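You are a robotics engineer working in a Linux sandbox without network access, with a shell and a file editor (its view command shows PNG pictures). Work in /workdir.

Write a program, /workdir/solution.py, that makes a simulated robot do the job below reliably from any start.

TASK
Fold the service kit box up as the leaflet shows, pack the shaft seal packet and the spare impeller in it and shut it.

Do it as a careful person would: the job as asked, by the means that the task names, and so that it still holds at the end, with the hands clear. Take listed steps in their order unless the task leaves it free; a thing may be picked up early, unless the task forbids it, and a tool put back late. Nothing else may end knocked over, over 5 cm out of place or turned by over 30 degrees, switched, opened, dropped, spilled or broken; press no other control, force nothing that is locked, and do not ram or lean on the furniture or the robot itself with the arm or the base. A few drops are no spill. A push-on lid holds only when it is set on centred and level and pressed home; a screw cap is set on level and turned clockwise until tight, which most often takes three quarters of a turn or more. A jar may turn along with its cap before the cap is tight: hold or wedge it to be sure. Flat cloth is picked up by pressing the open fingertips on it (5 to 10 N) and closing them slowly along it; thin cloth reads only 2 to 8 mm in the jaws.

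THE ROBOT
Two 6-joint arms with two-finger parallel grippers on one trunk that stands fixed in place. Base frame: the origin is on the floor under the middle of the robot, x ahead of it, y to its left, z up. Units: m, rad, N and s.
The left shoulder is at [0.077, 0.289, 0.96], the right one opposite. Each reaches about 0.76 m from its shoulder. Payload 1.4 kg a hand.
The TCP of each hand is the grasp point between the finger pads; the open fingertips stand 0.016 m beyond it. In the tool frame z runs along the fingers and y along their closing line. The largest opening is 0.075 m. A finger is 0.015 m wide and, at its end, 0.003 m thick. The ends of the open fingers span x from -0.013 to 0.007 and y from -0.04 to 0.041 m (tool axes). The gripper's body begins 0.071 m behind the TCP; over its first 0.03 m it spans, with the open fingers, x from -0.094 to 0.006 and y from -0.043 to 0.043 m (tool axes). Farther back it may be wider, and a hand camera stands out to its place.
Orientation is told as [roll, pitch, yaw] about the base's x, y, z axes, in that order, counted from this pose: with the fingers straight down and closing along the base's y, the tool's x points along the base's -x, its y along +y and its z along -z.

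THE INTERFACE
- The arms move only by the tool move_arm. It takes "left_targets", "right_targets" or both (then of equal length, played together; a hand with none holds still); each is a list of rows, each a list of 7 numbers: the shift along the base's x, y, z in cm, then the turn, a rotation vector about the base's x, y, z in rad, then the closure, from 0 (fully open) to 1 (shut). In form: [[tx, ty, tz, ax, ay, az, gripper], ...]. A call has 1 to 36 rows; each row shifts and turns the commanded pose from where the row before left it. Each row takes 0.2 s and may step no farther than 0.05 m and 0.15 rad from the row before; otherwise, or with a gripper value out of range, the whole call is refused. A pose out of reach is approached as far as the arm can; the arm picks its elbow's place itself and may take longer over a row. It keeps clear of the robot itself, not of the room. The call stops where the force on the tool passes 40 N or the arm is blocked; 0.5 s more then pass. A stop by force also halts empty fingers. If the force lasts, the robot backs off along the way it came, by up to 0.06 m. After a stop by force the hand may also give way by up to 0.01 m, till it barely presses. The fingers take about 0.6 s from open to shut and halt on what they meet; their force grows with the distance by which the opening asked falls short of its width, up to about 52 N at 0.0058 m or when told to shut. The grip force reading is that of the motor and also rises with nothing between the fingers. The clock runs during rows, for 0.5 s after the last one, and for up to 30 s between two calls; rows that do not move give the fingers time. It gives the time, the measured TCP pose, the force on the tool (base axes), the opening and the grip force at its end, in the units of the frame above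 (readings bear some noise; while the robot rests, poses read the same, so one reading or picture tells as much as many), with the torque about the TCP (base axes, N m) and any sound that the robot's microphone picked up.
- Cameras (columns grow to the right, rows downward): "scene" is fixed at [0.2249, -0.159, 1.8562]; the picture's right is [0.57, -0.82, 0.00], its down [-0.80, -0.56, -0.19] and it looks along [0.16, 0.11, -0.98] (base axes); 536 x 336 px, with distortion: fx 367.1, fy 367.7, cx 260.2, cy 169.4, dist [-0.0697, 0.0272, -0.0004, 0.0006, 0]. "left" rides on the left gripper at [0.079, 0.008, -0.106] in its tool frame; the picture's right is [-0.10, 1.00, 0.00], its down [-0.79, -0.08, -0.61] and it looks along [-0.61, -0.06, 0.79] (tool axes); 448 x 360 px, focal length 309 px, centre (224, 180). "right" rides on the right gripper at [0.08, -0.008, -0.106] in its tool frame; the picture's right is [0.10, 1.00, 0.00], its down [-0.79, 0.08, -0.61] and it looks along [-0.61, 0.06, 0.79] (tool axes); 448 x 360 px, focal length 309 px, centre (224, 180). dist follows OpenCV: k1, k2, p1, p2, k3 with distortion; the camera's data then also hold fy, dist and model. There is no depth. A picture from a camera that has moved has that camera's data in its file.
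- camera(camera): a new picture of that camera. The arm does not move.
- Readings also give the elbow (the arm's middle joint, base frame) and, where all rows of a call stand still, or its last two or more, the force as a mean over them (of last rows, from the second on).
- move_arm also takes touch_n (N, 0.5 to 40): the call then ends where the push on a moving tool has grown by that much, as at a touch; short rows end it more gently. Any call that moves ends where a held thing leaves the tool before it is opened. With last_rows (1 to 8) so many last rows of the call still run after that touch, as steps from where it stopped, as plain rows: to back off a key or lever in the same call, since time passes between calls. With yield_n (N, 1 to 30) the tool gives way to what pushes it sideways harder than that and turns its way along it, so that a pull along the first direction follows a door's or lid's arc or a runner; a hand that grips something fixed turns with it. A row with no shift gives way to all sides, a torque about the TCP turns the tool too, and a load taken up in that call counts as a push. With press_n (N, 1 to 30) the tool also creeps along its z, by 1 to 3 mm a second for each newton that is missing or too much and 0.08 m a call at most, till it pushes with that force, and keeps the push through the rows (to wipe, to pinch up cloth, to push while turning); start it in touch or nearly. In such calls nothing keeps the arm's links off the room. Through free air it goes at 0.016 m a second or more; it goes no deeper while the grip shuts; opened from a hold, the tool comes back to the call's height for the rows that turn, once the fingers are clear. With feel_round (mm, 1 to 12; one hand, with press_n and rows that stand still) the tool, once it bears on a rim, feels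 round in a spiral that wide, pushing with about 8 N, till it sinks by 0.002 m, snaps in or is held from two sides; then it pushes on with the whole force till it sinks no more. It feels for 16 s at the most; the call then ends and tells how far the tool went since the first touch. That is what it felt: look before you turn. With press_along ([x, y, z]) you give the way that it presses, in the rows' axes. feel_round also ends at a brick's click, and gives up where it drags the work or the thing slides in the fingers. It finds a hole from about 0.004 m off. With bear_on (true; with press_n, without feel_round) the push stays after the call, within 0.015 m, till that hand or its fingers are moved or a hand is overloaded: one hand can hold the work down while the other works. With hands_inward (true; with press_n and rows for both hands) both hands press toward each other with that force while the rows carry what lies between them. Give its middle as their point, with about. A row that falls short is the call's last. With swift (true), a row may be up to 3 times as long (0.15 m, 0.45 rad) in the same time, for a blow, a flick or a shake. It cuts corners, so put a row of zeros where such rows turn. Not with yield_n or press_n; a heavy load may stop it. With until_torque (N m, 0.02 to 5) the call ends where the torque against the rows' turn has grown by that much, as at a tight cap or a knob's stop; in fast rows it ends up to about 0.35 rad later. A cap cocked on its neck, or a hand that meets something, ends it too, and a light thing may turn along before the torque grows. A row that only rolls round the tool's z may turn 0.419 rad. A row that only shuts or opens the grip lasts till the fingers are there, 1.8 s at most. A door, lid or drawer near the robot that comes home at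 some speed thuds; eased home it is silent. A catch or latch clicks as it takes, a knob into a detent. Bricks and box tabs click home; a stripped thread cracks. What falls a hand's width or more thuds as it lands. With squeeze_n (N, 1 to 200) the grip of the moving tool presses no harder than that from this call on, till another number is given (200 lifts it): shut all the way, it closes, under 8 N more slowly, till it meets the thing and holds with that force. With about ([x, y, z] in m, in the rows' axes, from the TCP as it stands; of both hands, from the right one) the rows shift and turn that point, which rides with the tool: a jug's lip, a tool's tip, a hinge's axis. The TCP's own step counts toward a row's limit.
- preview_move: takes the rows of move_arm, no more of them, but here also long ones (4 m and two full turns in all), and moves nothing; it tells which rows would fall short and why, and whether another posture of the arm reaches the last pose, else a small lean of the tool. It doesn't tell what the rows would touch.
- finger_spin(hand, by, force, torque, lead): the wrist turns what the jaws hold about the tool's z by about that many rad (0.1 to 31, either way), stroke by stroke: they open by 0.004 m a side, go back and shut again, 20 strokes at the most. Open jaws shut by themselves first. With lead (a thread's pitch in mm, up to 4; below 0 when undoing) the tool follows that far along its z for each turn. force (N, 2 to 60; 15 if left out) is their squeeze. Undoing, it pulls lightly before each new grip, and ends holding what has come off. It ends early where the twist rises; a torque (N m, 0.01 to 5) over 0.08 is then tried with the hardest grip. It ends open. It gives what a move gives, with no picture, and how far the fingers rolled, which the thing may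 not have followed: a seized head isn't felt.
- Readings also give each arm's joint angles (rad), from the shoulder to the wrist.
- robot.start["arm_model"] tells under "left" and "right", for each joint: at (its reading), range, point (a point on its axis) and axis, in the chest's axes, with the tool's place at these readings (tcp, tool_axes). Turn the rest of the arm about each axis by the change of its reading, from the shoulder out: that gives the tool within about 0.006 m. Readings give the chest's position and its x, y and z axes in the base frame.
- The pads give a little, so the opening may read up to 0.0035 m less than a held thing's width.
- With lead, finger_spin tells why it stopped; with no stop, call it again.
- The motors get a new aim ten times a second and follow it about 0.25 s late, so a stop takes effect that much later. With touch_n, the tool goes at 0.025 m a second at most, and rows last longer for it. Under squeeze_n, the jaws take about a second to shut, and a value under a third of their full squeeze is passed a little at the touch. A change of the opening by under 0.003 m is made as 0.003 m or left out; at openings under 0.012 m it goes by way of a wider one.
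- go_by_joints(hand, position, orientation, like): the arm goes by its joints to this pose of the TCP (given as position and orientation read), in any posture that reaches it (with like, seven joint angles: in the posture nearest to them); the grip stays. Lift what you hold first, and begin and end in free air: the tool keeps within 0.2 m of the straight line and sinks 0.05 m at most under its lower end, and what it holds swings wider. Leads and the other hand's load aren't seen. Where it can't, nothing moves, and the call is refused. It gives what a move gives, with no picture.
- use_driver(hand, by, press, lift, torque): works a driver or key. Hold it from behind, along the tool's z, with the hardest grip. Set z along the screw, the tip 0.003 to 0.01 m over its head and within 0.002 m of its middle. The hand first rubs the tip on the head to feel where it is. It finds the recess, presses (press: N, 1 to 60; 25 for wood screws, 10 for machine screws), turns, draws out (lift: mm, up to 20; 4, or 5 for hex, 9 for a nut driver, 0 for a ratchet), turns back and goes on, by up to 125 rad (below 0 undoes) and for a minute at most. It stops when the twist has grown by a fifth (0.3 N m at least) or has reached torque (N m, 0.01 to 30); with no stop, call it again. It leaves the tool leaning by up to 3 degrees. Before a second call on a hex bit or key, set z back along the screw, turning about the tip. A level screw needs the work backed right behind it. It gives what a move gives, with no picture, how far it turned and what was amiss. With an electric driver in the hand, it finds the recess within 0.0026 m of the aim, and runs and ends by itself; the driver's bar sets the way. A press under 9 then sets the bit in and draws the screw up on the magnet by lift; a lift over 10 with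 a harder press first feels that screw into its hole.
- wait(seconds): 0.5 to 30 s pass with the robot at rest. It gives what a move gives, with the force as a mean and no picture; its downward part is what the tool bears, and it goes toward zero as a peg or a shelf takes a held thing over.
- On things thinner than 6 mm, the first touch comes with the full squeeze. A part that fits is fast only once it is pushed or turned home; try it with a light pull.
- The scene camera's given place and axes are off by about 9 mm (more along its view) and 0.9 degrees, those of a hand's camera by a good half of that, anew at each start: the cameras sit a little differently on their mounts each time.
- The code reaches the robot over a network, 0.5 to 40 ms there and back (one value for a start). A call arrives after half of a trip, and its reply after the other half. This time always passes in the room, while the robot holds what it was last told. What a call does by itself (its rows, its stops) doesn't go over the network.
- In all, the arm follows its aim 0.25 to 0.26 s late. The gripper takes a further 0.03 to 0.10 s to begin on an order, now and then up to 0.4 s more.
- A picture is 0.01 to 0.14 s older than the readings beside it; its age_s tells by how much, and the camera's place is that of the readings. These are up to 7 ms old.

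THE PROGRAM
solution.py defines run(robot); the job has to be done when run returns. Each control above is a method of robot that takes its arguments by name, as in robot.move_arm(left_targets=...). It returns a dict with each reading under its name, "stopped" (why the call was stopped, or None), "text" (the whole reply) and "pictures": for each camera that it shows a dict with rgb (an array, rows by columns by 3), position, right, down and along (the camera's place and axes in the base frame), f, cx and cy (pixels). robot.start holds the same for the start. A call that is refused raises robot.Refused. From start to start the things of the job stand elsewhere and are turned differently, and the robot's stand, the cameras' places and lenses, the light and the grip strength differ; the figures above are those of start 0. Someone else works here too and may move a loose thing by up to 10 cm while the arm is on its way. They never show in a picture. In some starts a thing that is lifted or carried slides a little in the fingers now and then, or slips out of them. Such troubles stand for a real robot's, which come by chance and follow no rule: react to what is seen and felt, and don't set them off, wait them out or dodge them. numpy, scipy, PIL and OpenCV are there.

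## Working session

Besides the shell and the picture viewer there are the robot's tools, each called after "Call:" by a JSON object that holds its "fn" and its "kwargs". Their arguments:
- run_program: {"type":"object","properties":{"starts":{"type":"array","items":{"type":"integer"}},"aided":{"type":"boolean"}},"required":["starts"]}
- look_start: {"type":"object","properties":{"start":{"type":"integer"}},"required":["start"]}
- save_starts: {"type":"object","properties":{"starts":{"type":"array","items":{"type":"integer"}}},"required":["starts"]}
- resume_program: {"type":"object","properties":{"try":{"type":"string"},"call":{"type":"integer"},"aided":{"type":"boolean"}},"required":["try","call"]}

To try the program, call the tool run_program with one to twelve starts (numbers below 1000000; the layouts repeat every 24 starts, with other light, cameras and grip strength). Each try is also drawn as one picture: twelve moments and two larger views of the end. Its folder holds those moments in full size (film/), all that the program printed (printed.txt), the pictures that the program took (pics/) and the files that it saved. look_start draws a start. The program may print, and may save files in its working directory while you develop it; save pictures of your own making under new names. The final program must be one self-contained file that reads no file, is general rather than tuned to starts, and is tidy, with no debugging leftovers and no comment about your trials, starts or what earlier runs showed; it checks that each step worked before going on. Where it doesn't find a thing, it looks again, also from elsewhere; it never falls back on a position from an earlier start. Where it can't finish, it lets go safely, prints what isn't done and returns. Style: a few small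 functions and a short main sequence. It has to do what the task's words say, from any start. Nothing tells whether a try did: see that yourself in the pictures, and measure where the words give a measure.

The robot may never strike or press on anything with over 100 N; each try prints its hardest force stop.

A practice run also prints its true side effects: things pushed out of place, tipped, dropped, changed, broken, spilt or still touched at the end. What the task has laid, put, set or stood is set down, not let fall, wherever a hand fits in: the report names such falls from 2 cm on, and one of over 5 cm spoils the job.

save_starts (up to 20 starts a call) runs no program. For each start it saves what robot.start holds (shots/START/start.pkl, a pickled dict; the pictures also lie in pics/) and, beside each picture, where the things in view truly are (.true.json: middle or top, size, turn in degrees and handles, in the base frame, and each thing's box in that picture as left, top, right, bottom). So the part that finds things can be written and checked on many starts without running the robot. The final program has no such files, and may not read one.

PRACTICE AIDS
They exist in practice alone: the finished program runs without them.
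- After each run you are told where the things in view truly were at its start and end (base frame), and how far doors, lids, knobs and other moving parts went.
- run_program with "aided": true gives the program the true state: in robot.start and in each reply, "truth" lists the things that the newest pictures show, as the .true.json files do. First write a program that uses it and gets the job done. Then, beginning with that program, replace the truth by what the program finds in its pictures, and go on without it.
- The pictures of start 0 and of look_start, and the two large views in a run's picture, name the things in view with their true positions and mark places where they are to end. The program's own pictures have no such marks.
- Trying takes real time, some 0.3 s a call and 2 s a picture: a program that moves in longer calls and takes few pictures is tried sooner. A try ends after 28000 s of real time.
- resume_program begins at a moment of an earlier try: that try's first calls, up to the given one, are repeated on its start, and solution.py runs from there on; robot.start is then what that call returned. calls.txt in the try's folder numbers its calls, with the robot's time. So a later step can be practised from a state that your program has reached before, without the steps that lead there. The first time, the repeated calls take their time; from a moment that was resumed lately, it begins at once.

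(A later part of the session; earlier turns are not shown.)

```bash
cd /workdir && cat dev/p4.py dev/p5.py
```

```text
from p3 import *

# ---------------------------------------------------------------- the packet and the impeller

LEANS = np.arange(-10, 46, 5)
PACKED = {"packet": vec(31, 3, CARD), "impeller": vec(-41, 3, CARD)}
RADIUS = {"packet": 43, "impeller": 27}
# how far beyond its middle a fingertip goes down to draw an item: the impeller is too smooth unless its hub is hooked
HOOK = {"packet": 0, "impeller": 20}

# a hand, its place over the table, and how far its fingers lean ahead
VANTAGES = [("right", 350, -170, -5), ("right", 450, -170, 22), ("left", 450, 80, 22), ("right", 440, -40, 0),
            ("right", 500, -300, 15), ("left", 380, 150, 0)]


def see_item(rig, item, camera, within):
    """Look for an item round its last known place, and tell whether it was seen.

    The scene camera is the less exact, so it overrules that place only if the item has clearly moved.
    """
    overview, far, known = rig.overview(camera), camera == "scene", rig.items[item][0]
    allowed = ~grown(~rig.table | rig.leaflet | far & rig.box_cells(overview.eye), 2) & (GRID[..., 0] < 860)
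    place, yaw, agrees = overview.find_item(item, known, allowed, within, far)
    print("see", item, camera, place[:2], yaw, round(agrees, 2))
    seen = agrees > (0.65 if far else 0.45)
    if seen and np.linalg.norm((place - known)[:2]) >= 22 * far:
        rig.items[item] = place, yaw
    return seen


def look_down(rig, name, x, y, lean):
    """Take a hand to where its camera has a wide view of the table."""
    hover(rig, name, rig.local(vec(x, y, 920)), rig.axes.T @ leaning(0, lean) @ upright(180))


def find_item(rig, item, from_above=True):
    """Look from above, and then with each hand from several places."""
    withdraw(rig, *HANDS)
    if from_above and see_item(rig, item, "scene", 1000):
        return
    for name, *vantage in VANTAGES:
        look_down(rig, name, *vantage)
        seen = see_item(rig, item, name, 1000)
        withdraw(rig, name)
        if seen:
            return
    raise Stuck(f"the {item} is not to be seen")


def item_place(rig, item):
    return rig.local(rig.items[item][0]) * [1, 1, 0]


def other_cells(rig, item):
    """The cells that the other item covers."""
    return silhouette([hull for n, pose in rig.items.items() if n != item for hull in item_hulls(n, *pose)])


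def obstacles(rig, item):
    """Points of the raised card and of the other item's top, in the box frame."""
    return np.r_[raised_card(rig), rig.local(GRID[other_cells(rig, item)][::2]) * [1, 1, 0] + 16 * Z]


def grasp_paths(rig, item, name, places, sides):
    """For each place, camera side and lean: the fingertips' place, the tool axes, and a score for going down there."""
    axes = np.array([[leaning(side, -lean) @ upright(side) for lean in LEANS] for side in sides])
    tips = places[:, None, None] + 7 * axes[..., 2] / -axes[..., 2:, 2] + (7 + 6 * np.abs(axes[..., 2:, 0])) * Z
    axes = np.broadcast_to(axes, tips.shape + (3,))
    score = rate(rig, name, tips[..., None, :] + [0 * Z, 70 * Z], np.stack([axes] * 2, -3), np.zeros((2, 3)))[0]
    things = obstacles(rig, item)
    room = np.array([clearance(things, t, a, 66) for t, a in zip(tips, axes)])
    return tips, axes, score - np.abs(LEANS - 10) / 150 - np.maximum(1.5 - room / 4, 0)


def pick_paths(rig, item, name):
    yaw = rig.items[item][1] - rig.belief.x[3]
    sides = (yaw, yaw + 180) if item == "packet" else range(0, 360, 15)
    return grasp_paths(rig, item, name, item_place(rig, item)[None], sides)


def plan_carry(rig, item, goals, goal_sides, goal_cost):
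    """The best hand, and its poses for picking up and for setting down, which share one lean."""
    best = (-np.inf,)
    for name in HANDS:
        *pick, first = pick_paths(rig, item, name)
        first = rig.vary(first)
        *put, second = grasp_paths(rig, item, name, goals, goal_sides)
        second = second - np.reshape(goal_cost, (-1, 1, 1))
        for k in range(len(LEANS)):
            i, j = (np.unravel_index(s[..., k].argmax(), s.shape[:2]) + (k,) for s in (first, second))
            score = min(first[i], second[j]) + 0.1 * (first[i] + second[j])
            if score > best[0]:
                best = score, name, [a[i] for a in pick], [a[j] for a in put]
    return best


def pick_up(rig, item, name, tip, axes):
    """Close the jaws on the item with the fingertips down on the table, and lift it a little."""
    rig.to(name, tip + 28 * Z, axes)
    rig.to(name, tip, force=-1.5 * Z, speed=40)
    rig.stay(name)
    rig.play()
    rig.debug("down", name)
    if rig.at(name)[0][2] > tip[2] + 9:
        raise Stuck(f"a finger came down on the {item}")
    rig.to(name, force=0 * Z)
    rig.jaws(name, 0)
    rig.play(squeeze_n=20)
    rig.debug("gripped", name)
    if abs(rig.arms[name].opening - SIZES[item][1]) > 9:
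        raise Stuck(f"the {item} is not in the jaws")
    rig.to(name, tip + 25 * Z)


def set_down(rig, item, name, tip, axes):
    """Lower the item till it bears, and let go. Tells whether it got all the way down."""
    rig.to(name, tip + 30 * Z, axes)
    rig.stay(name)
    rig.play()
    if rig.at(name)[0][2] < tip[2] + 38:
        rig.to(name, tip + 12 * Z)
        rig.to(name, tip, force=-2.5 * Z, speed=25)
        rig.stay(name, 2)
        rig.play()
    rig.debug("set", name)
    if abs(rig.arms[name].opening - SIZES[item][1]) > 9:
        raise Stuck(f"the {item} has slipped out")
    down = rig.at(name)[0][2] < tip[2] + 10
    rig.to(name, force=0 * Z)
    if down:
        rig.jaws(name, 66)
    rig.to(name, tip + (80 if down else 120) * Z)
    rig.play()
    return down


def close_in(rig, item, *goal):
    """Bring a hand over the item, going by its own camera. Returns the plan for carrying it, or None."""
    misses = 0
    for _ in range(6):
        score, name, (tip, axes), put = plan_carry(rig, item, *goal)
        print("carry", item, name, round(score, 2), tip, axes[:, 2] * 10, put[0], put[1][:, 0] * 10)
        if score < 0.1:
            return None
        rig.arms[name].point, over = TIP, tip + 20 * Z - 50 * axes[:, 2]
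        if np.linalg.norm(rig.at(name)[0] - over) < 16 and np.linalg.norm(logm(rig.at(name)[1] @ axes.T)) < 0.4:
            return name, (tip, axes), put
        withdraw(rig, other(name))
        hover(rig, name, over, axes)
        if not see_item(rig, item, name, 130):
            find_item(rig, item, from_above=misses % 2 == 0)
            misses += 1
    raise Stuck(f"the {item} could not be closed in on")


def carry(rig, item, goals, goal_sides, goal_cost=0):
    """Take an item to the best of the goals, low over the table. Tells whether any could be reached."""
    plan = close_in(rig, item, goals, goal_sides, goal_cost)
    if not plan:
        return False
    name, (tip, axes), (goal, put) = plan
    pick_up(rig, item, name, tip, axes)
    whence = rig.arms[name].pose()
    way, things = np.linspace(tip, goal, 30), obstacles(rig, item)
    heights = np.clip(22 + np.max(things[:, 2] * (cdist(way[:, :2], things[:, :2]) < 85), 1), 25, 73)
    rise = max(np.argmax(heights > 25) - 1, 0)
    rig.to(name, way[rise] + 25 * Z, speed=100)
    rig.to(name, way[rise] + heights.max() * Z)
    hover(rig, name, goal + heights.max() * Z, put, width=0)
    for _ in range(3):
        if np.linalg.norm(goal) < SIDE:
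            before = rig.origin
            share = rig.look(name)
            print("look", name, round(share, 2), rig.origin - before)
            rig.to(name, goal + 73 * Z, put)
        rig.debug("carried", name)
        if set_down(rig, item, name, goal, put):
            rig.items[item] = rig.origin + rig.axes @ (goal * [1, 1, 0]), rig.items[item][1] + logm(put @ axes.T)[2] / DEG
            return True
    tip, axes = rig.local(whence[0]), rig.axes.T @ whence[1]
    hover(rig, name, tip + 73 * Z, axes, width=0)
    set_down(rig, item, name, tip, axes)
    raise Stuck(f"the {item} could not be set down")


def plan_draw(rig, item):
    """The best hand, its tool axes, where its lower fingertip goes down from the item's middle, and the way to draw."""
    room = distance_to(~rig.table | rig.leaflet | rig.box_cells() | other_cells(rig, item))
    card, place, home = rig.belief.outline()[::3], rig.items[item][0], rig.arms["right"].shoulder
    best = (-np.inf,)
    for name, roll, lean, toward, far in product(HANDS, (90, -90), range(38, 69, 6), range(-60, 61, 15), range(50, 211, 40)):
        way, radial = bearing(place - home) + toward, bearing(place - rig.arms[name].shoulder)
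        path = place - np.linspace(0.3, 1, 6)[:, None] * far * heading(way)
        axes = rig.axes.T @ leaning(radial, lean) @ upright(radial + roll)
        touch = HOOK[item] * heading(radial) @ rig.axes + SIZES[item] * Z
        tips = rig.local(np.array([place, path[-1]])) + touch + axes @ (TIP - finger(-Z, axes, OPEN))
        score, balls = rate(rig, name, np.linspace(*tips, 4), np.array([axes] * 4), np.array([-5 * Z] * 4))
        gap = min((cdist(balls[:4].reshape(-1, 3), card).min(1) - np.tile(RADII, 4)).min() + 35, lookup(room, path).min())
        score -= lean / 100 + far / 1000 + HOOK[item] * ((way - radial) / 130) ** 2 + max(50 - gap, 0) / 5
        score -= max(np.linalg.norm((path[-1] - home)[:2]) - 515, 0) / 80
        if score > best[0]:
            best = score, name, axes, touch, -far * heading(way) @ rig.axes
    return best


def draw_in(rig, item):
    """Press a fingertip on an item that is too far off to be gripped, and draw it nearer."""
    score, name, axes, touch, shift = plan_draw(rig, item)
    print("draw", item, name, round(score, 2), shift, round(np.arccos(-axes[2, 2]) / DEG))
    if score < -2.5:
        return
    rig.arms[name].point = finger(-Z, axes, OPEN)
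    rig.travel(name, item_place(rig, item) + 75 * Z + 0.2 * shift, axes, width=OPEN)
    rig.stay(name)
    rig.play()
    before = item_place(rig, item)
    if see_item(rig, item, name, 130) and np.linalg.norm(item_place(rig, item) - before) < 35:
        top = item_place(rig, item) + touch
        rig.to(name, top + 25 * Z)
        rig.to(name, top, speed=30)
        rig.to(name, force=-5 * Z)
        rig.to(name, force=2 * unit(shift) - 5 * Z)
        rig.to(name, top + shift, speed=40)
        rig.to(name, force=-5 * Z)
        rig.play()
        rig.debug("drawn", name)
    withdraw(rig, name)
    find_item(rig, item)


def free_spots(rig, item, way, later):
    """The best places to leave an item: within easy reach, out of the way, and if possible of the way later on."""
    def short(cells, margin):
        return np.maximum(margin - distance_to(cells), 0)

    reach = np.linalg.norm((GRID - rig.arms["right"].shoulder)[..., :2], axis=2)
    crowded = (short(~rig.table, 48) + short(other_cells(rig, item), 72)
               + short(rig.leaflet | rig.box_cells() | way, RADIUS[item] + 30))
    cost = (np.interp(reach, (250, 350, 480, 595, 700), (2, 0, 0, 0.5, 8)) + crowded / 15
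            + short(rig.leaflet | later, RADIUS[item] + 35) / 45 + np.linalg.norm(GRID - rig.items[item][0], axis=2) / 1500)
    return GRID[::4, ::4].reshape(-1, 3)[np.argsort(cost[::4, ::4], None)[:4]]


def put_aside(rig, item, way=False, later=False):
    """Take an item to a free spot. If the right hand can't grip it, move the one that crowds it or draw it nearer."""
    withdraw(rig, *HANDS)
    for neighbour in set(rig.items) - {item}:
        see_item(rig, neighbour, "scene", 1000)
    apart = {n: np.linalg.norm((place - rig.items[item][0])[:2]) for n, (place, _) in rig.items.items()}
    movable = [n for n in sorted(apart, key=apart.get) if apart[n] < 88 and pick_paths(rig, n, "right")[2].max() > 0.2]
    if movable:
        spots = free_spots(rig, movable[0], way, later)
        if np.linalg.norm((spots[0] - rig.items[movable[0]][0])[:2]) > 18:
            carry(rig, movable[0], rig.local(spots) * [1, 1, 0], range(0, 360, 15), np.arange(len(spots)) / 10)
    else:
        draw_in(rig, item)
    withdraw(rig, *HANDS)
    find_box_again(rig)


def shows_in_box(rig, item, overview):
    floor = (np.abs(rig.local(GRID)[..., :2]) < (SIDE, END)).all(-1)
    place, _, agrees = overview.find_item(item, rig.origin, floor, 80)
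    print("inside", item, rig.local(place), round(agrees, 2))
    return agrees > 0.35


def lies_in_box(rig, item):
    name = peer(rig, PACKED[item] + 110 * Z, -10, (0, 150, 180, 210))
    picture = rig.picture(name)
    rig.belief.loosen(3, 1)
    rig.look(name, picture)
    inside = shows_in_box(rig, item, rig.overview(name, picture))
    withdraw(rig, name, other(name))
    return inside


def pack(rig, item):
    """Set an item down in the box, unless it has slipped into it already."""
    if not (rig.retries and lies_in_box(rig, item)):
        for _ in range(5):
            if carry(rig, item, PACKED[item][None], (0, 180)):
                break
            put_aside(rig, item, silhouette(item_hulls(item, *rig.items[item])))
        if not lies_in_box(rig, item):
            raise Stuck(f"the {item} is not in the box")
    del rig.items[item]
from p4 import *

# ---------------------------------------------------------------- the lid

FLAP_TORQUE = 190.0


def lift_lid(rig):
    """Take the lid by its raised flap and lift it, with the back wall, far enough for a finger to get behind it."""
    def route(slide, side, lean, backs=(0, 0, 30, 56)):
        stations = []
        for k, back in enumerate(backs):
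            flap = rig.belief.angle("flap") + np.interp(back, (0, 56), (5, -10))
            R, t = panel_frame(rig, "flap", back=back, flap=flap)
            stations.append(Station(R @ vec(slide, FLAP + 22, CARD / 2) + t, jaws_across(Y, side, lean, back + flap - 90),
                                    0 if k else 50, TIP, None, min(back / 12, 1.3) * turn(X, back) @ Z))
        return stations

    choices = list(product((-35, 0, 35), (0, 180), range(-24, 25, 6)))
    name, choice = team_up(rig, choices, route, [(lean / 35) ** 2 + abs(slide) / 300 for slide, _, lean in choices],
                           grips(rig, ("side+", "side-"), 8, {"back": 60}, {"back": 80}, {"back": 95}))
    first, *stations = route(*choice, np.r_[0, 2:57:6])
    rig.to(name, first.place - 30 * first.axes[:, 2], first.axes, width=first.opening)
    rig.to(name, first.place)
    rig.play()
    if not nip(rig, name):
        raise Stuck("the lid's flap was missed")
    for s in stations:
        rig.to(name, s.place, s.axes, s.force)
    rig.stay(name, 25)
    rig.play()
    rig.debug("held", name)
    back_off(rig, name, stations[5:])
    rig.jaws(name, 50)
    rig.to(name, stations[5].place + 50 * Z + 20 * Y)
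    rig.play()
    rig.debug("lifted", name)
    rig.belief.expect("back", 20, 8)
    return name


def on_lid(rig, back, lid, radius, push, slide, axes):
    """The shut fingers on the lid's outer face, some way from its crease; they slide toward it as they push."""
    R, t = panel_frame(rig, "lid", back=back, lid=lid)
    place = R @ vec(slide, LID + radius, 0) + t
    if back + lid < 90:
        place = R @ vec(slide, FLAP, 0) + t - (FLAP - LID - radius) * Z
    return Station(place, axes, SHUT, TIP + 4 * np.sign(-axes[1, 1]) * Y, None, push * R @ (Z - 0.45 * (radius > 40) * Y))


def on_wall(side, slide, axes, force=0.0):
    """The shut fingers against the front wall (-1) or the back wall (1)."""
    return Station(vec(slide, side * (END + CARD / 2), 43), axes, SHUT, TIP - 4 * side * np.sign(axes[1, 1]) * Y,
                   -side * Y, -side * force * Y)


def on_flap(rig, lid, flap, torque, slide, axes):
    """One finger on the flap's outer face, with the force that bends both it and the lid; the other is over the lid."""
    rest = rig.belief.angle("flap")
    flap = max(flap, rest + 3)
    R, t = panel_frame(rig, "flap", back=90, lid=lid, flap=flap)
    across = FLAP_TORQUE / 28 * min((flap - rest) / (0.575 * rest + 13), 1)
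    along = (torque - across * (28 + 143 * np.cos(flap * DEG))) / (143 * np.sin(flap * DEG))
    return Station(R @ vec(slide, FLAP + 29, 0) + t, axes, 40, finger(-Y, axes, 41), None, R @ vec(0, along, across))


def push_back_up(rig, name):
    """While the other hand still holds the box, push the back wall upright and hold it till its crease has set."""
    def route(slide, side, lean, tilt, backs=(30, 60, 90)):
        stations = [on_lid(rig, back, 0, 125, 0, slide, jaws_across(Y, side, lean, tilt)) for back in backs]
        return [s._replace(force=1.3 * turn(X, back - 20) @ Z) for s, back in zip(stations, backs)]

    choice = best_route(rig, name, list(product((-35, 0, 35), (0, 180), range(-24, 25, 6), (-20, -27))), route)
    stations = route(*choice, np.r_[rig.belief.angle("back") - 2:90:7, 90])
    stations.append(stations[-1]._replace(place=stations[-1].place - 12 * Y))
    rig.arms[name].point = stations[0].point
    rig.travel(name, stations[0].place + 90 * Z + 40 * Y, stations[0].axes, SHUT)
    rig.to(name, stations[0].place + 30 * Y)
    sweep(rig, {name: slack_start(stations)}, 30)
    back_off(rig, name, stations[3:])
    rig.to(name, stations[3].place + 70 * Z)
    withdraw(rig, name, other(name))
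    rig.belief.expect("back", 42, 6)


def best_route(rig, name, choices, route):
    routes = [route(*choice) for choice in choices]
    score = rate(rig, name, np.array([[s.place for s in r] for r in routes]), np.array([[s.axes for s in r] for r in routes]),
                 np.array([s.force for s in routes[0]]), SHUT)[0] - [(c[2] / 35) ** 2 + abs(c[0]) / 300 for c in choices]
    print(name, round(score.max(), 2), choices[score.argmax()])
    return choices[score.argmax()]


# the angles of the back wall and the lid, how far from the lid's crease the finger pushes, and how hard
LOWER = [(42, 0, 125, 0), (54, 0, 125, 0.1), (64, 0, 125, 0.45), (74, 0, 125, 0.8), (83, 0, 125, 1.1), (90, 0, 125, 1.3),
         (90, 5, 112, 1.4), (90, 12, 98, 2), (90, 20, 85, 2.7), (90, 28, 73, 3.15), (90, 36, 63, 3.65), (90, 43, 55, 4.2),
         (90, 48, 50, 4.6), (90, 54, 44, 5.2)]
# the same for a lid that has been down before and keeps its crease
LOWER_AGAIN = [(44, 50, 8, 0), (54, 50, 8, 0.5), (63, 50, 8, 1.5), (72, 50, 8, 2.5), (80, 50, 8, 3.5), (86, 50, 8, 4.2),
               (90, 50, 8, 4.6), (90, 51, 20, 4.4), (90, 53, 32, 4), (90, 55, 42, 3.6), (90, 56, 46, 3.6), (90, 57, 46, 3.6)]
# the angles of the lid and its flap, and the torque that the lid's crease puts up
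TUCK = [(42, 54, 0), (53, 56, 0), (60, 62, 150), (60, 70, 200), (60, 78, 200), (61, 86, 205), (62, 94, 230), (63, 101, 250),
        (65, 105, 250), (69, 105, 250), (73, 103, 250), (77, 101, 250)]


def tuck_lid(rig):
    """One hand brings the lid down from behind and then backs the box, while the other tucks the flap in."""
    lowering = LOWER if rig.belief.angle("lid") < 25 else LOWER_AGAIN

    def rear_route(slide, side, lean, steps=[lowering[k] for k in (0, 5, 9, -1)]):
        axes = jaws_across(Y, side, lean, -27)
        return [on_lid(rig, *step, slide, axes) for step in steps] + [on_wall(1, slide, axes, 7)]

    def front_route(slide, side, lean, steps=[TUCK[k] for k in (0, 8, -1)]):
        axes = jaws_across(-Y, side, lean, -30)
        return [on_wall(-1, slide, axes)] + [on_flap(rig, *step, slide, axes) for step in steps]

    rear, front = sorted(HANDS, key=lambda name: -rig.local(rig.arms[name].shoulder)[1])
    choices = list(product((-20, 0, 20), (0, 180), range(-24, 25, 6)))
    pushing, tucking = best_route(rig, rear, choices, rear_route), best_route(rig, front, choices, front_route)
    stop, start = front_route(*tucking)[0], rear_route(*pushing)[0]
    approach(rig, front, stop.place + 70 * Z - 30 * Y, stop.axes)
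    approach(rig, rear, start.place + 90 * Z + 45 * Y, start.axes)
    (stop, *tuck), (*lower, backing) = front_route(*tucking, TUCK), rear_route(*pushing, lowering)
    for name, s, behind in ((front, stop, -18 * Y), (rear, lower[0], 35 * Y)):
        rig.jaws(name, SHUT)
        rig.arms[name].point = s.point
        rig.to(name, s.place + behind)
    rig.play()
    sweep(rig, {rear: lower[:12], front: [stop._replace(force=-0.6 * (s.force @ Y) * Y) for s in lower[:12]]}, 0)
    rig.to(front, stop.place - 35 * Y, force=0 * Z)
    rig.to(front, vec(tucking[0], -115, 165))
    rig.play()
    sweep(rig, {rear: (lower[11:] + lower[-1:] * 4)[:5], front: tuck[:1] * 3 + tuck[1:3]}, 0)
    round_corner = [backing._replace(place=backing.place + offset, normal=None, force=0 * Z)
                    for offset in (vec(0, -25, 45), vec(0, 30, 40), vec(0, 30, 0), vec(0, 10, 0))]
    sweep(rig, {rear: round_corner + [backing._replace(force=-(s.force[1] + 0.5) * Y) for s in tuck[2:]],
                front: tuck[2:3] * 4 + tuck[2:]}, 0)
    rig.debug("tucked", front)
    rig.arms[front].point = finger(Y, stop.axes, 41)
    level = jaws_across(-Y, *tucking[1:], 3)
    rig.to(front, R=level, force=-5 * Z, width=56)
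    rig.to(rear, force=-1.5 * Y)
    rig.play(may_slip=True)
    rig.debug("shifted", front)
    rig.arms[front].point = finger(Y, level, 57)
    rig.to(front, vec(tucking[0], -35, 55), force=-7 * Z, speed=20)
    rig.to(front, force=-13 * Z)
    rig.stay(front, 40)
    rig.play(may_slip=True)
    rig.debug("pressed", front)
    rig.to(rear, backing.place + 20 * Y, force=0 * Z)
    withdraw(rig, rear, front)


def lid_angle(rig):
    """The slope of the lid as seen from the side, 90 being level; 0 if the packet shows from above."""
    if shows_in_box(rig, "packet", rig.overview("scene")):
        return 0
    for panel in ("back", "lid", "flap", "wing+", "wing-"):
        rig.belief.expect(panel, 90, 2)
    return review(rig, "lid") + rig.belief.angle("back") - 90


def press_lid(rig):
    holds = pins(rig, np.array([vec(x, -35, 60) for x in (-30, 0, 30)]), opening=SHUT)
    scores = np.array([rate(rig, name, holds.tips[:, None], holds.axes[:, None], -HOLD * Z[None])[0] for name in HANDS])
    hand, j = np.unravel_index(scores.argmax(), scores.shape)
    take_hold(rig, HANDS[hand], holds, j)
    rig.stay(HANDS[hand], 30)
    rig.play()
    withdraw(rig, HANDS[hand])


def shut_lid(rig):
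    tuck_lid(rig)
    for _ in range(3):
        angle = lid_angle(rig)
        if angle > 85:
            return
        if angle < 65:
            for panel, rest in (("back", 47), ("lid", 45), ("flap", 78)):
                rig.belief.expect(panel, rest, 8)
            raise Stuck("the lid has sprung open")
        press_lid(rig)
    raise Stuck("the lid does not go right down")
```

```bash
cd /workdir && cat dev/p6.py; cat dev/devkit.py
```

```text
from p5 import *
from contextlib import suppress

# ---------------------------------------------------------------- the job


def map_table(rig, overview):
    box = rig.box_cells(overview.eye)
    table = overview.find_table(box)
    rig.table, rig.leaflet = filled(table | ~grown(~box, 12)), overview.find_leaflet(box, table | box)
    if rig.leaflet.any():
        rig.leaflet_distance = distance_to(rig.leaflet)
        toward = GRID[rig.leaflet] - rig.belief.origin
        rig.leaflet_lean = 0.4 * unit(toward[np.linalg.norm(toward, axis=1).argmin()] * [1, 1, 0])


def survey(rig):
    """Find the blank, learn the errors of both arms and of the scene camera on it, and map the table."""
    belief, before = rig.belief, rig.robot.start["pictures"]["scene"]
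    hidden = rig.hidden(View(before))
    withdraw(rig, *HANDS)
    picture = rig.picture("scene")
    picture = dict(picture, rgb=np.where(hidden[..., None], picture["rgb"], before["rgb"]))
    overview = rig.overview("scene", picture, hidden)
    place, yaw, _ = overview.find_box(vec(420, 100, TABLE), range(-180, 180, 4), belief.angles, 400)
    place, yaw, agrees = overview.find_box(place, yaw + np.arange(-4, 4.1), belief.angles, 30)
    if agrees < 0.7:
        raise Stuck("the blank is not to be seen")
    belief.place_box(place, yaw)
    rig.use_box_frame()
    map_table(rig, overview)
    for name in HANDS:
        calibrate(rig, name)
        withdraw(rig, name)
    rig.scene_shift = (belief.origin - place) * [1, 1, 0]
    map_table(rig, rig.overview("scene", picture, hidden))
    look_down(rig, *VANTAGES[0])
    rig.table = filled(rig.table | rig.overview("right").find_table(rig.table))
    rig.table_depth = distance_to(~rig.table) - distance_to(rig.table)
    rig.items = {item: (vec(900, 0, TABLE), 0) for item in SIZES}
    for item in SIZES:
        find_item(rig, item)


# Where the arms can do each step: poses of the box (x, y, yaw) that span such a region, the handiest first.
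# Then the points of the box that need the table under them, with the margin that each wants.
BAYS = {
    "sides": ([(405, 70, 62), (400, 0, 60), (385, 160, 55), (455, 130, 75), (430, 20, 74), (360, 50, 58), (420, 170, 64)],
              [(-149, 0, 35), (149, 0, 35), (0, 50, 60)]),
    "ear-": ([(405, 70, 55), (400, -70, 25), (400, 60, 28), (500, -40, 30), (385, 160, 55), (440, 110, 68), (380, 0, 62)],
             [(0, 20, 60)]),
    "ear+": ([(375, -10, 12), (345, -60, 30), (345, 50, 12), (350, 85, -5), (400, -60, 15), (400, 35, -5), (425, -20, -5)],
             [(0, 20, 60), (0, 160, 40)]),
    "front": ([(412, 60, 27), (350, -50, 30), (360, 130, 20), (420, 130, 30), (470, 50, 20), (450, -50, 0), (370, 90, 0)],
              [(0, -195, 35), (-45, -72, 20), (0, 20, 60)]),
    "back ear+": ([(412, 60, 27), (360, -40, 30), (370, 130, 10), (435, 50, 25), (430, 135, 25), (400, 130, 42)],
                  [(0, 20, 60)]),
    "flap": ([(412, 60, 27), (405, -60, 25), (405, 95, 28), (420, 110, 40), (500, -50, 22), (490, 50, 28), (420, -60, 40)],
             [(0, 326, 35), (0, 200, 60), (0, 0, 50)]),
    "wing-": ([(485, 0, 39), (440, -80, 42), (445, 110, 45), (480, 130, 55), (560, -50, 29), (560, 10, 36), (510, -70, 32)],
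              [(-136, 215, 35), (0, 0, 50)]),
    "wing+": ([(485, 0, 39), (434, -70, 25), (434, 35, 25), (470, 35, 38), (525, -30, 40), (500, 40, 41), (445, -10, 12)],
              [(0, 215, 60), (0, 0, 50)]),
    "back": ([(422, 48, 8), (400, 130, 5), (455, 50, 8), (450, 130, 20), (440, -30, 0), (400, 30, 3), (435, 85, 15)],
             [(-86, 0, 15), (0, 0, 60)]),
    "lid": ([(415, 30, 12), (360, -60, 25), (360, 85, 15), (420, 70, 25), (460, -10, 10), (440, -60, 0), (400, 40, 0),
             (440, 55, 8)],
            [(-60, -60, 15), (0, 0, 60)]),
}
ROLLED = np.array([90 * (n.startswith(("side", "front")) or n in ("top", "inner")) for n in NAMES])


def best_pose(rig, bay, now, angles):
    """The pose in a bay where the box is well borne and clear of the leaflet; the present one if it will do."""
    corners, supports = (np.array(part, float) for part in BAYS[bay])
    poses = np.random.default_rng(0).dirichlet(np.full(len(corners), 0.2), 1500) @ corners
    outside = np.linalg.norm((poses - now) / POSE_SCALE, axis=1).min() > 1
    poses = np.r_[[now], poses]

    def placed(points):
        return poses[:, None] * [1, 1, 0] + points @ expm(poses[:, 2:] * DEG * Z).swapaxes(1, 2)

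    overhang = np.maximum(supports[:, 2] - lookup(rig.table_depth, placed(supports * [1, 1, 0])), 0).sum(1)
    leaflet = lookup(rig.leaflet_distance, placed(box_outline(0 * Z, 0, angles)[::8]), 999).min(1)
    cost = overhang / 12 + (np.maximum(70 - leaflet, 0) / 30) ** 2 + np.linalg.norm((poses - corners[0]) / POSE_SCALE, axis=1) / 15
    cost[0] += 99 if outside else -0.9
    return poses[cost.argmin()]


def swept(start, goal, angles):
    """The cells that the box passes over between two poses."""
    return silhouette([hull for x, y, yaw in np.linspace(start, goal, 8) for hull in box_hulls(vec(x, y, TABLE), yaw, angles)])


def room_needed(rig, first):
    """The part of the table that the box will need from one bay on."""
    cells, now, bays = rig.box_cells(), rig.belief.pose, list(BAYS)
    for k in range(bays.index(first), len(bays)):
        angles = ROLLED * (k > bays.index("front"))
        before, now = now, best_pose(rig, bays[k], now, angles)
        cells |= swept(before, now, angles)
    return cells


def clear_way(rig, way, bay):
    """Put aside any item that lies in the way, unless it is in the box."""
    for item in rig.items:
        for _ in range(4):
            see_item(rig, item, "scene", 1000)
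            gap = lookup(distance_to(way), rig.items[item][0][None])
            if gap > RADIUS[item] + 14 or np.linalg.norm(item_place(rig, item)) < 75:
                break
            put_aside(rig, item, way, room_needed(rig, bay))


def bring_box(rig, bay):
    """Move the box to where the arms can do the next step."""
    for _ in range(8):
        now = rig.belief.pose
        goal = best_pose(rig, bay, now, rig.belief.angles)
        if np.linalg.norm((goal - now) / POSE_SCALE) < 1:
            return
        print("bring", bay, now, goal)
        clear_way(rig, swept(now, goal, rig.belief.angles), bay)
        walls = [wall for wall in ("side+", "side-") if rig.belief.angle(wall) > 75]
        if walls:
            slide_box(rig, goal, grips(rig, walls))
        else:
            drag_blank(rig, now + (goal - now) / max(1, np.linalg.norm((goal - now) / vec(130, 130, 28))))
    raise Stuck("the box could not be brought within reach")


def make_room(rig):
    clear_way(rig, room_needed(rig, "sides"), "sides")


def fold_side(rig, panel):
    fold_flap(rig, panel, pins(rig, BASE_PLACES, {panel: 152}), 152, 82)


def lid_pins(rig, places, state):
    """Holds with a fingertip well out on the lid, but short of its flap."""
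    holds = pins(rig, places, state)
    foremost = holds.tips[:, 1] + OPEN / 2 * np.abs(holds.axes[:, 1, 1])
    return holds._replace(cost=holds.cost + np.maximum(190 - foremost, 0) / 40 + np.maximum(foremost - 252, 0) / 10)


def fold_wing(rig, panel):
    if panel == "wing-":
        holds = lid_pins(rig, LID_PLACES + 20 * X, {panel: 138})
    else:
        holds = pins(rig, WING_HOLDS, {panel: 138}, opening=SHUT)
    fold_flap(rig, panel, holds, 152, 84)


def turn_ear(rig, m, n):
    panel = ("front" if n < 0 else "back") + " ear" + "+-"[m < 0]
    fold_ear(rig, m, n, grips(rig) if (m, n) == (1, 1) else pins(rig, np.r_[BASE_PLACES[::2], LID_PLACES], {panel: 141}))


def fold_front(rig):
    fold_flap(rig, "front", pins(rig, FRONT_HOLDS), 92, 22)


def fold_inner(rig):
    if rig.clicks < 2:
        if rig.retries:
            fold_front(rig)
        roll_front(rig, pins(rig, FRONT_HOLDS))
    rig.belief.loosen(3, 1)
    for panel in np.array(NAMES)[ROLLED > 0]:
        rig.belief.expect(panel, 90, 1.5)


def fold_lid_flap(rig):
    fold_flap(rig, "flap", lid_pins(rig, LID_PLACES, {"flap": 135}), 135, 60)


def raise_back(rig):
    if rig.retries:
        rig.belief.expect("lid", rig.belief.angle("lid"), 20)
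    if not rig.retries or review(rig, "back") < 32:
        push_back_up(rig, lift_lid(rig))
    if review(rig, "back") < 30:
        raise Stuck("the back wall does not stay up")


STEPS = [
    ("make room on the table", None, make_room),
    ("fold the left side wall up", "sides", fold_side, "side-"),
    ("fold the right side wall up", "sides", fold_side, "side+"),
    ("turn the left front ear in", "ear-", turn_ear, -1, -1),
    ("turn the right front ear in", "ear+", turn_ear, 1, -1),
    ("fold the front wall up", "front", fold_front),
    ("roll the inner wall in till its tabs click", "front", fold_inner),
    ("turn the right back ear in", "back ear+", turn_ear, 1, 1),
    ("turn the left back ear in", "flap", turn_ear, -1, 1),
    ("fold the lid's flap", "flap", fold_lid_flap),
    ("fold the lid's left wing", "wing-", fold_wing, "wing-"),
    ("fold the lid's right wing", "wing+", fold_wing, "wing+"),
    ("fold the back wall up", "back", raise_back),
    ("pack the seal packet", "lid", pack, "packet"),
    ("pack the impeller", "lid", pack, "impeller"),
    ("shut the lid", "lid", shut_lid),
]


def let_go(rig):
    """Stop whatever was going on and take both hands away, the higher one first unless the other is in its way."""
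    for name, arm in rig.arms.items():
        arm.rewind(arm.done)
        rig.to(name, force=0 * Z)
    for name in 2 * sorted(HANDS, key=lambda name: -rig.at(name)[0][2]):
        with suppress(Stuck):
            withdraw(rig, name)


def attempt(rig, bay, step, *arguments):
    """Do a step; after a setback let go, look at the box again and try in another way."""
    for rig.retries in range(7):
        try:
            rig.jolts = 0
            if rig.retries:
                let_go(rig)
                find_box_again(rig)
            if bay:
                bring_box(rig, bay)
            return step(rig, *arguments)
        except Stuck as trouble:
            setback = trouble
            rig.debug(f"SETBACK {trouble}", "left")
    raise setback
import sys,os,pickle,glob,time,numpy as np,cv2
np.set_printoptions(precision=1,suppress=True,linewidth=220)
SHORT={'left side':'side-','right side':'side+','left front ear':'front ear-','right front ear':'front ear+','left back ear':'back ear-','right back ear':'back ear+',
 'front wall':'front','wall top':'top','inner wall':'inner','back wall':'back','lid':'lid','lid flap':'flap','left lid wing':'wing-','right lid wing':'wing+'}
AB={'side-':'s-','side+':'s+','front ear-':'fe-','front ear+':'fe+','back ear-':'be-','back ear+':'be+','front':'fr','top':'tp','inner':'in','back':'bk','lid':'ld','flap':'fl','wing-':'w-','wing+':'w+'}
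class Spy:
    "wraps the robot: counts calls, keeps the truth"
    def __init__(s,robot):
        s.r=robot; s.start=robot.start; s.Refused=robot.Refused; s.T={}; s.n=0; s.pics=[]; s.take(robot.start)
    def take(s,r):
        if 'clock' in r: s.clock=r['clock']
        if 'left_position' in r: s.last=r
        t=r.get('truth',[]); t=t if isinstance(t,list) else t['things']
        for x in t: n=x['name'].replace('service kit box ',''); s.T[SHORT.get(n,n)]=x
    def __getattr__(s,k):
        f=getattr(s.r,k)
        def g(**kw):
            r=f(**kw); s.n+=1; s.take(r)
            if k!='preview_move':
                odd=[l for l in r['text'].split('\n') if l and not l.startswith(('stops so far','left_','right_','clock','chest','left joints','right joints'))]
                if odd and k!='camera': print('   !',s.n,str(odd)[:300])
            if k=='camera': s.pics.append(dict(n=s.n,cam=kw['camera'],pic=r['pictures'][kw['camera']],r={a:b for a,b in s.last.items() if a.startswith(('left_','right_'))},T=dict(s.T)))
            return r
        return g
    def ang(s,n): return s.T[n]['now']
    def box(s): b=s.T['service kit box']; return np.array(b['centre'])*1000,b['yaw']
def show(rig,tag,hands='',est=False):
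    s=rig.robot; o=[f'{s.n} {tag}']
    for h,a in rig.arms.items():
        if h[0] in hands: o.append(f"{h[0]}:"+'%.0f,%.0f,%.0f'%tuple(rig.at(h)[0])+' P%.0f,%.0f,%.0f'%tuple(rig.push(h))+f" w{a.opening:.1f} g{s.last[h+'_grasp_force']:.0f}")
    if 'service kit box' in s.T:
        c,y=s.box(); b=np.r_[c,y,s.T['service kit box']['tilt']]; old=s.__dict__.setdefault('old',{})
        if est or np.abs(b-old.get('b',0)).max()>2.5: o.append(f"box{c.round().astype(int)} {y:.0f} t{b[4]:.0f}"); old['b']=b
        for n,t in s.T.items():
            if 'now' in t and (abs(t['now']-old.get(n,0))>1 or est and abs(t['now'])>1.5): o.append(f"{AB[n]}={t['now']:.0f}"); old[n]=t['now']
    if est: o.append(f"| est{rig.belief.x[:4]} "+' '.join(f"{AB[n]}={rig.belief.angle(n):.0f}" for n in AB if abs(rig.belief.angle(n))>0.9))
    print(*o)
def key(r): return f"{r['clock']:.1f}_"+'_'.join(f'{v:.3f}' for v in list(r['left_position'])+list(r['right_position']))
def staged(robot,Rig,stages):
    "runs the stages; after each one a checkpoint is saved, which a resumed run picks up"
    sys.stdout=open('log.txt','w',buffering=1)
    spy=Spy(robot); first=0; rig=None
    if robot.start['clock']>0:
        best=None
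        for f in glob.glob('/workdir/dev/ck/*.key'):
            v=np.loadtxt(f); d=abs(v[0]-spy.clock)*0.003+np.abs(v[1:]-np.r_[spy.last['left_position'],spy.last['right_position']]).sum()
            if best is None or d<best[0]: best=(d,f)
        print('resume',best); rig,name,spy.T,spy.n=pickle.load(open(best[1][:-4]+'.pkl','rb')); rig.robot=spy; spy.take(robot.start); rig.note(robot.start)
        for h,a in rig.arms.items(): a.cal=rig.belief.x[rig.belief.CAL[h]]; a.rewind(a.state())
        first=[f.__name__ for f in stages].index(name)+1
    else: rig=Rig(spy)
    try:
        for f in stages[first:]:
            f(rig); spy.take(spy.wait(seconds=0.5)); show(rig,'== '+f.__name__,est=True)
            rig.robot=None; p=f"/workdir/dev/ck/{os.path.basename(os.getcwd())}_{f.__name__}"
            pickle.dump((rig,f.__name__,spy.T,spy.n),open(p+'.pkl','wb')); rig.robot=spy
            np.savetxt(p+'.key',np.r_[spy.clock,spy.last['left_position'],spy.last['right_position']])
    except Exception:
        import traceback; print(traceback.format_exc()[-1500:]); show(rig,'failed','lr',True)
    pickle.dump(spy.pics,open('pics.pkl','wb'))
```

```bash
cd /workdir && cat dev/t42.py; cat dev/t53.py; grep -n "see \|SETBACK\|Stuck" runs/121_start39/log.txt | head -40; python dev/t42.py 121_start39 0 11 29 30 32 2>&1 | tail -3
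```

```text
import sys,pickle,numpy as np,cv2
run=sys.argv[1]; ns=list(map(int,sys.argv[2:]))
P=pickle.load(open(f'/workdir/runs/{run}/pics.pkl','rb'))
ims=[]
for p in P:
    if p['n'] in ns:
        im=cv2.resize(p['pic']['rgb'][...,::-1].copy(),(448,360)); cv2.putText(im,f"{p['n']} {p['cam']}",(5,20),0,0.7,(0,0,255),2); ims.append(im)
while len(ims)%3: ims.append(ims[0]*0)
cv2.imwrite('/workdir/dev/out/m.png',np.vstack([np.hstack(ims[i:i+3]) for i in range(0,len(ims),3)]))
print([p['n'] for p in P if min(ns)-10<p['n']<max(ns)+10])
"replay the survey of a run: python dev/t53.py RUN_startK"
import sys; sys.path.insert(0,'/workdir/dev')
from p6 import *
import pickle,p6,p2
np.set_printoptions(precision=1,suppress=True,linewidth=200)
run=sys.argv[1]; k=run.split('start')[1]
P=pickle.load(open(f'/workdir/runs/{run}/pics.pkl','rb'))
class R: start=pickle.load(open(f'/workdir/shots/{k}/start.pkl','rb'))
g=Rig(R); it=iter(P); ims=[]
def picture(g,cam):
    p=next(it); assert p['cam']==cam; g.note(p['r']); return p['pic']
def play(g,**o):
    for a in g.arms.values(): a.rewind(a.state())
Rig.picture=picture; Rig.play=play
look=Rig.look
def lk(g,h,pic=None):
    b=g.belief; x0=b.x[:4].copy(); s=look(g,h,pic); c=b.x[b.CAL[h]]
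    print(h,x0,'->',b.x[:4],round(s,2),'sd',np.sqrt(np.diag(b.cov))[:4],'cal',c[:6]/DEG,c[10:13],c[13:]/DEG)
    v,uv,ag=b.last_fit; im=v.rgb[...,::-1].astype(np.uint8).copy()
    for p,a in zip(uv,ag): cv2.circle(im,tuple(p.astype(int)),1,(0,255,0) if a else (0,0,255),-1)
    ims.append(im); return s
Rig.look=lk
pb=Belief.place_box
def pl(b,p,y): print('  place_box',p,y); pb(b,p,y)
Belief.place_box=pl
p6.find_item=lambda *a:None
survey(g); print(P[0]['T']['service kit box']['centre'],g.belief.x[:4])
while len(ims)%4: ims.append(0*ims[0])
cv2.imwrite('/workdir/dev/out/m.png',np.vstack([np.hstack(ims[i:i+4]) for i in range(0,len(ims),4)]))
3:see packet scene [ 579.9 -145.5] 108 0.96
4:see impeller scene [ 387.  -120.5] 0 0.6
5:see impeller right [ 384.  -116.2] 0 0.37
6:see impeller right [ 685. -277.] 0 0.0
7:see impeller left [710.5 200.7] 0 0.0
8:see impeller right [606.   98.8] 0 0.0
9:see impeller right [ 687.  -171.8] 0 0.0
10:see impeller left [513.  34.] 0 0.0
22:    raise Stuck(f"the {item} is not to be seen")
23:p1.Stuck: the impeller is not to be seen
[3, 5, 7, 9, 11, 13, 16, 18, 20, 22, 24, 27, 29, 30, 32, 35, 38, 41]
```

```bash
cd /workdir && python dev/t42.py 121_start39 3 27 29 30 32 35 38 41 2>&1 | tail -3
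```

```text
[3, 5, 7, 9, 11, 13, 16, 18, 20, 22, 24, 27, 29, 30, 32, 35, 38, 41, 44, 47]
```

View /workdir/dev/out/m.png

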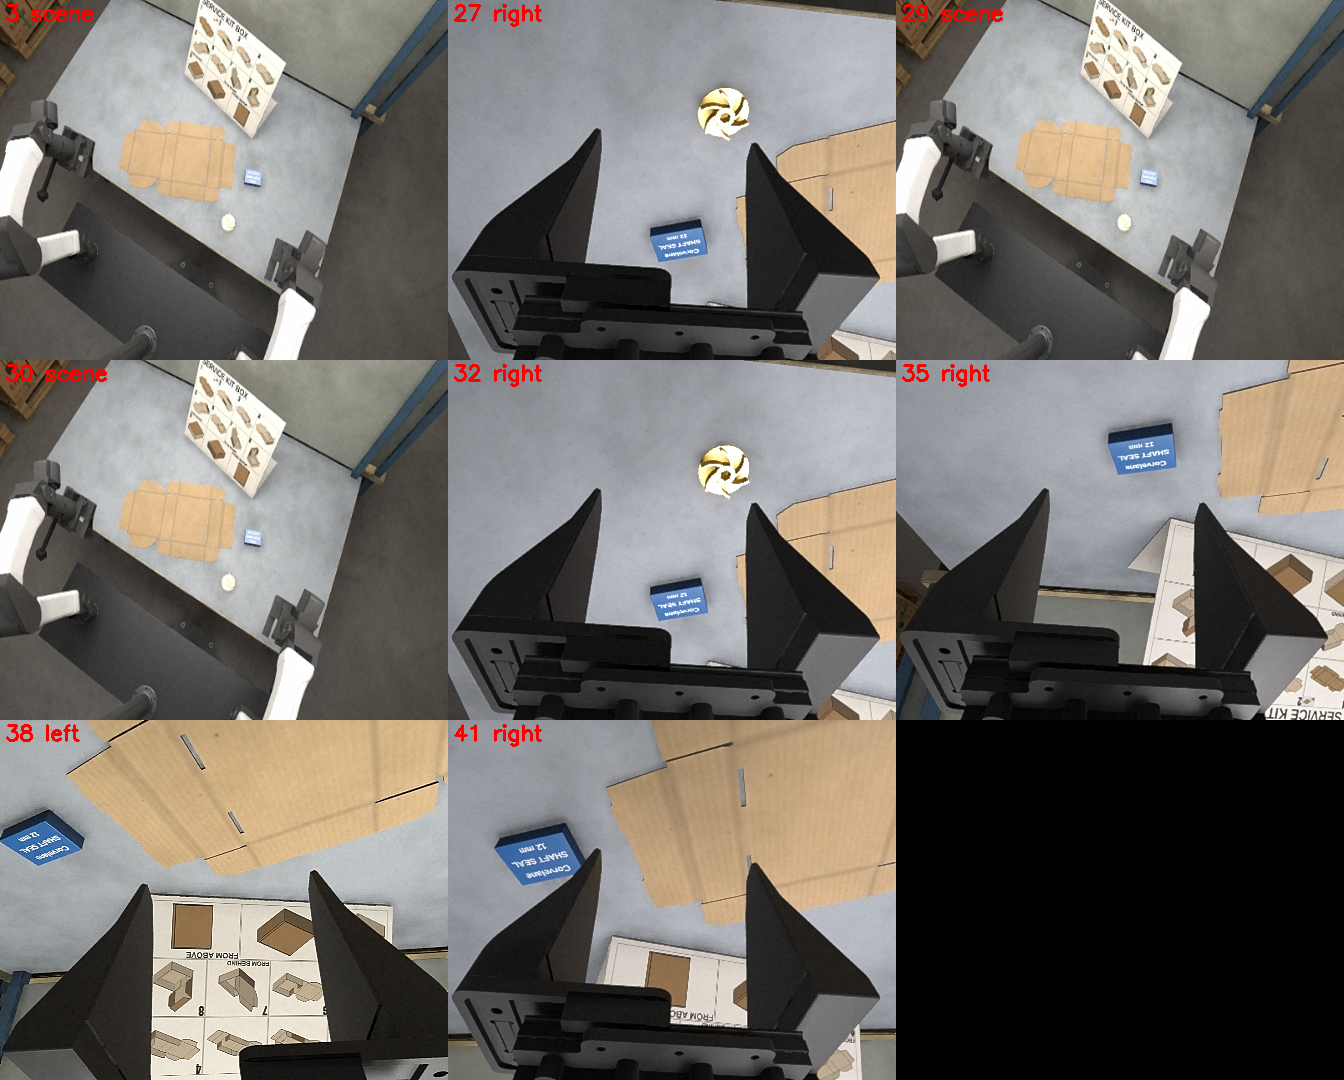

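```bash
cd /workdir/dev && cat ed.py; cat t43.py; cat t49.py; ls ../runs | wc -l; ls ck/*_surv.pkl | wc -l; du -sh ../runs ck; nproc; free -g | head -2
```

```text
def sub(f,a,b):
    f='/workdir/dev/'+f+'.py'; s=open(f).read(); assert s.count(a)==1,(f,s.count(a),a); open(f,'w').write(s.replace(a,b))
import sys,pickle,numpy as np
sys.path.insert(0,'/workdir/dev')
from p3 import *
np.set_printoptions(precision=3,suppress=True,linewidth=200)
run=sys.argv[1]; ns=list(map(int,sys.argv[2:]))
P=pickle.load(open(f'/workdir/runs/{run}/pics.pkl','rb'))
for p in P:
    if p['n'] in ns:
        r=p['r']; print(p['n'])
        B=[]
        for h in HANDS:
            print('  ',h,np.array(r[h+'_position']),np.array(r[h+'_contact_force']),np.array(r[h+'_joint angles']))
            R = Rotation.from_euler("xyz", r[h + "_orientation"]).as_matrix() @ upright(180)
            sh=vec(60,300 if h=='left' else -300,960); j=solve(sh,1000*np.array(r[h+'_position']),R)[0]; print('    ',j)
            B.append(balls_of(sh,j,75))
        d=cdist(*B)-RADII-RADII[:,None]; print('   gap',d.min(),np.unravel_index(d.argmin(),d.shape))
import sys; sys.path.insert(0,'/workdir/dev')
import subprocess,glob
names={}
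for f in sorted(glob.glob('/workdir/dev/ck/*_surv.pkl')):
    n=f.split('/')[-1][:-4]; k=int(n.split('start')[1].split('_')[0])%24; names[k]=n
from concurrent.futures import ThreadPoolExecutor
def go(k):
    o=subprocess.run(['python','dev/dry.py',names[k],'room'],capture_output=True,text=True); L=(o.stdout+o.stderr).strip().split('\n')
    out=[]
    for l in L:
        w=l.split()
        s=' '.join(w[:4])+(' '+l[l.index('['):] if w[0]=='draw' else '') if w[0] in('carry','draw') else l
        if not out or out[-1]!=s: out.append(s)
    return f"{k}: "+' | '.join(out)
with ThreadPoolExecutor(2) as ex:
    for r in ex.map(go,sorted(names)): print(r[:330])
178
64
4.9G	../runs
1.8G	ck
2
               total        used        free      shared  buff/cache   available
Mem:               3           0           3           0           0           3
```

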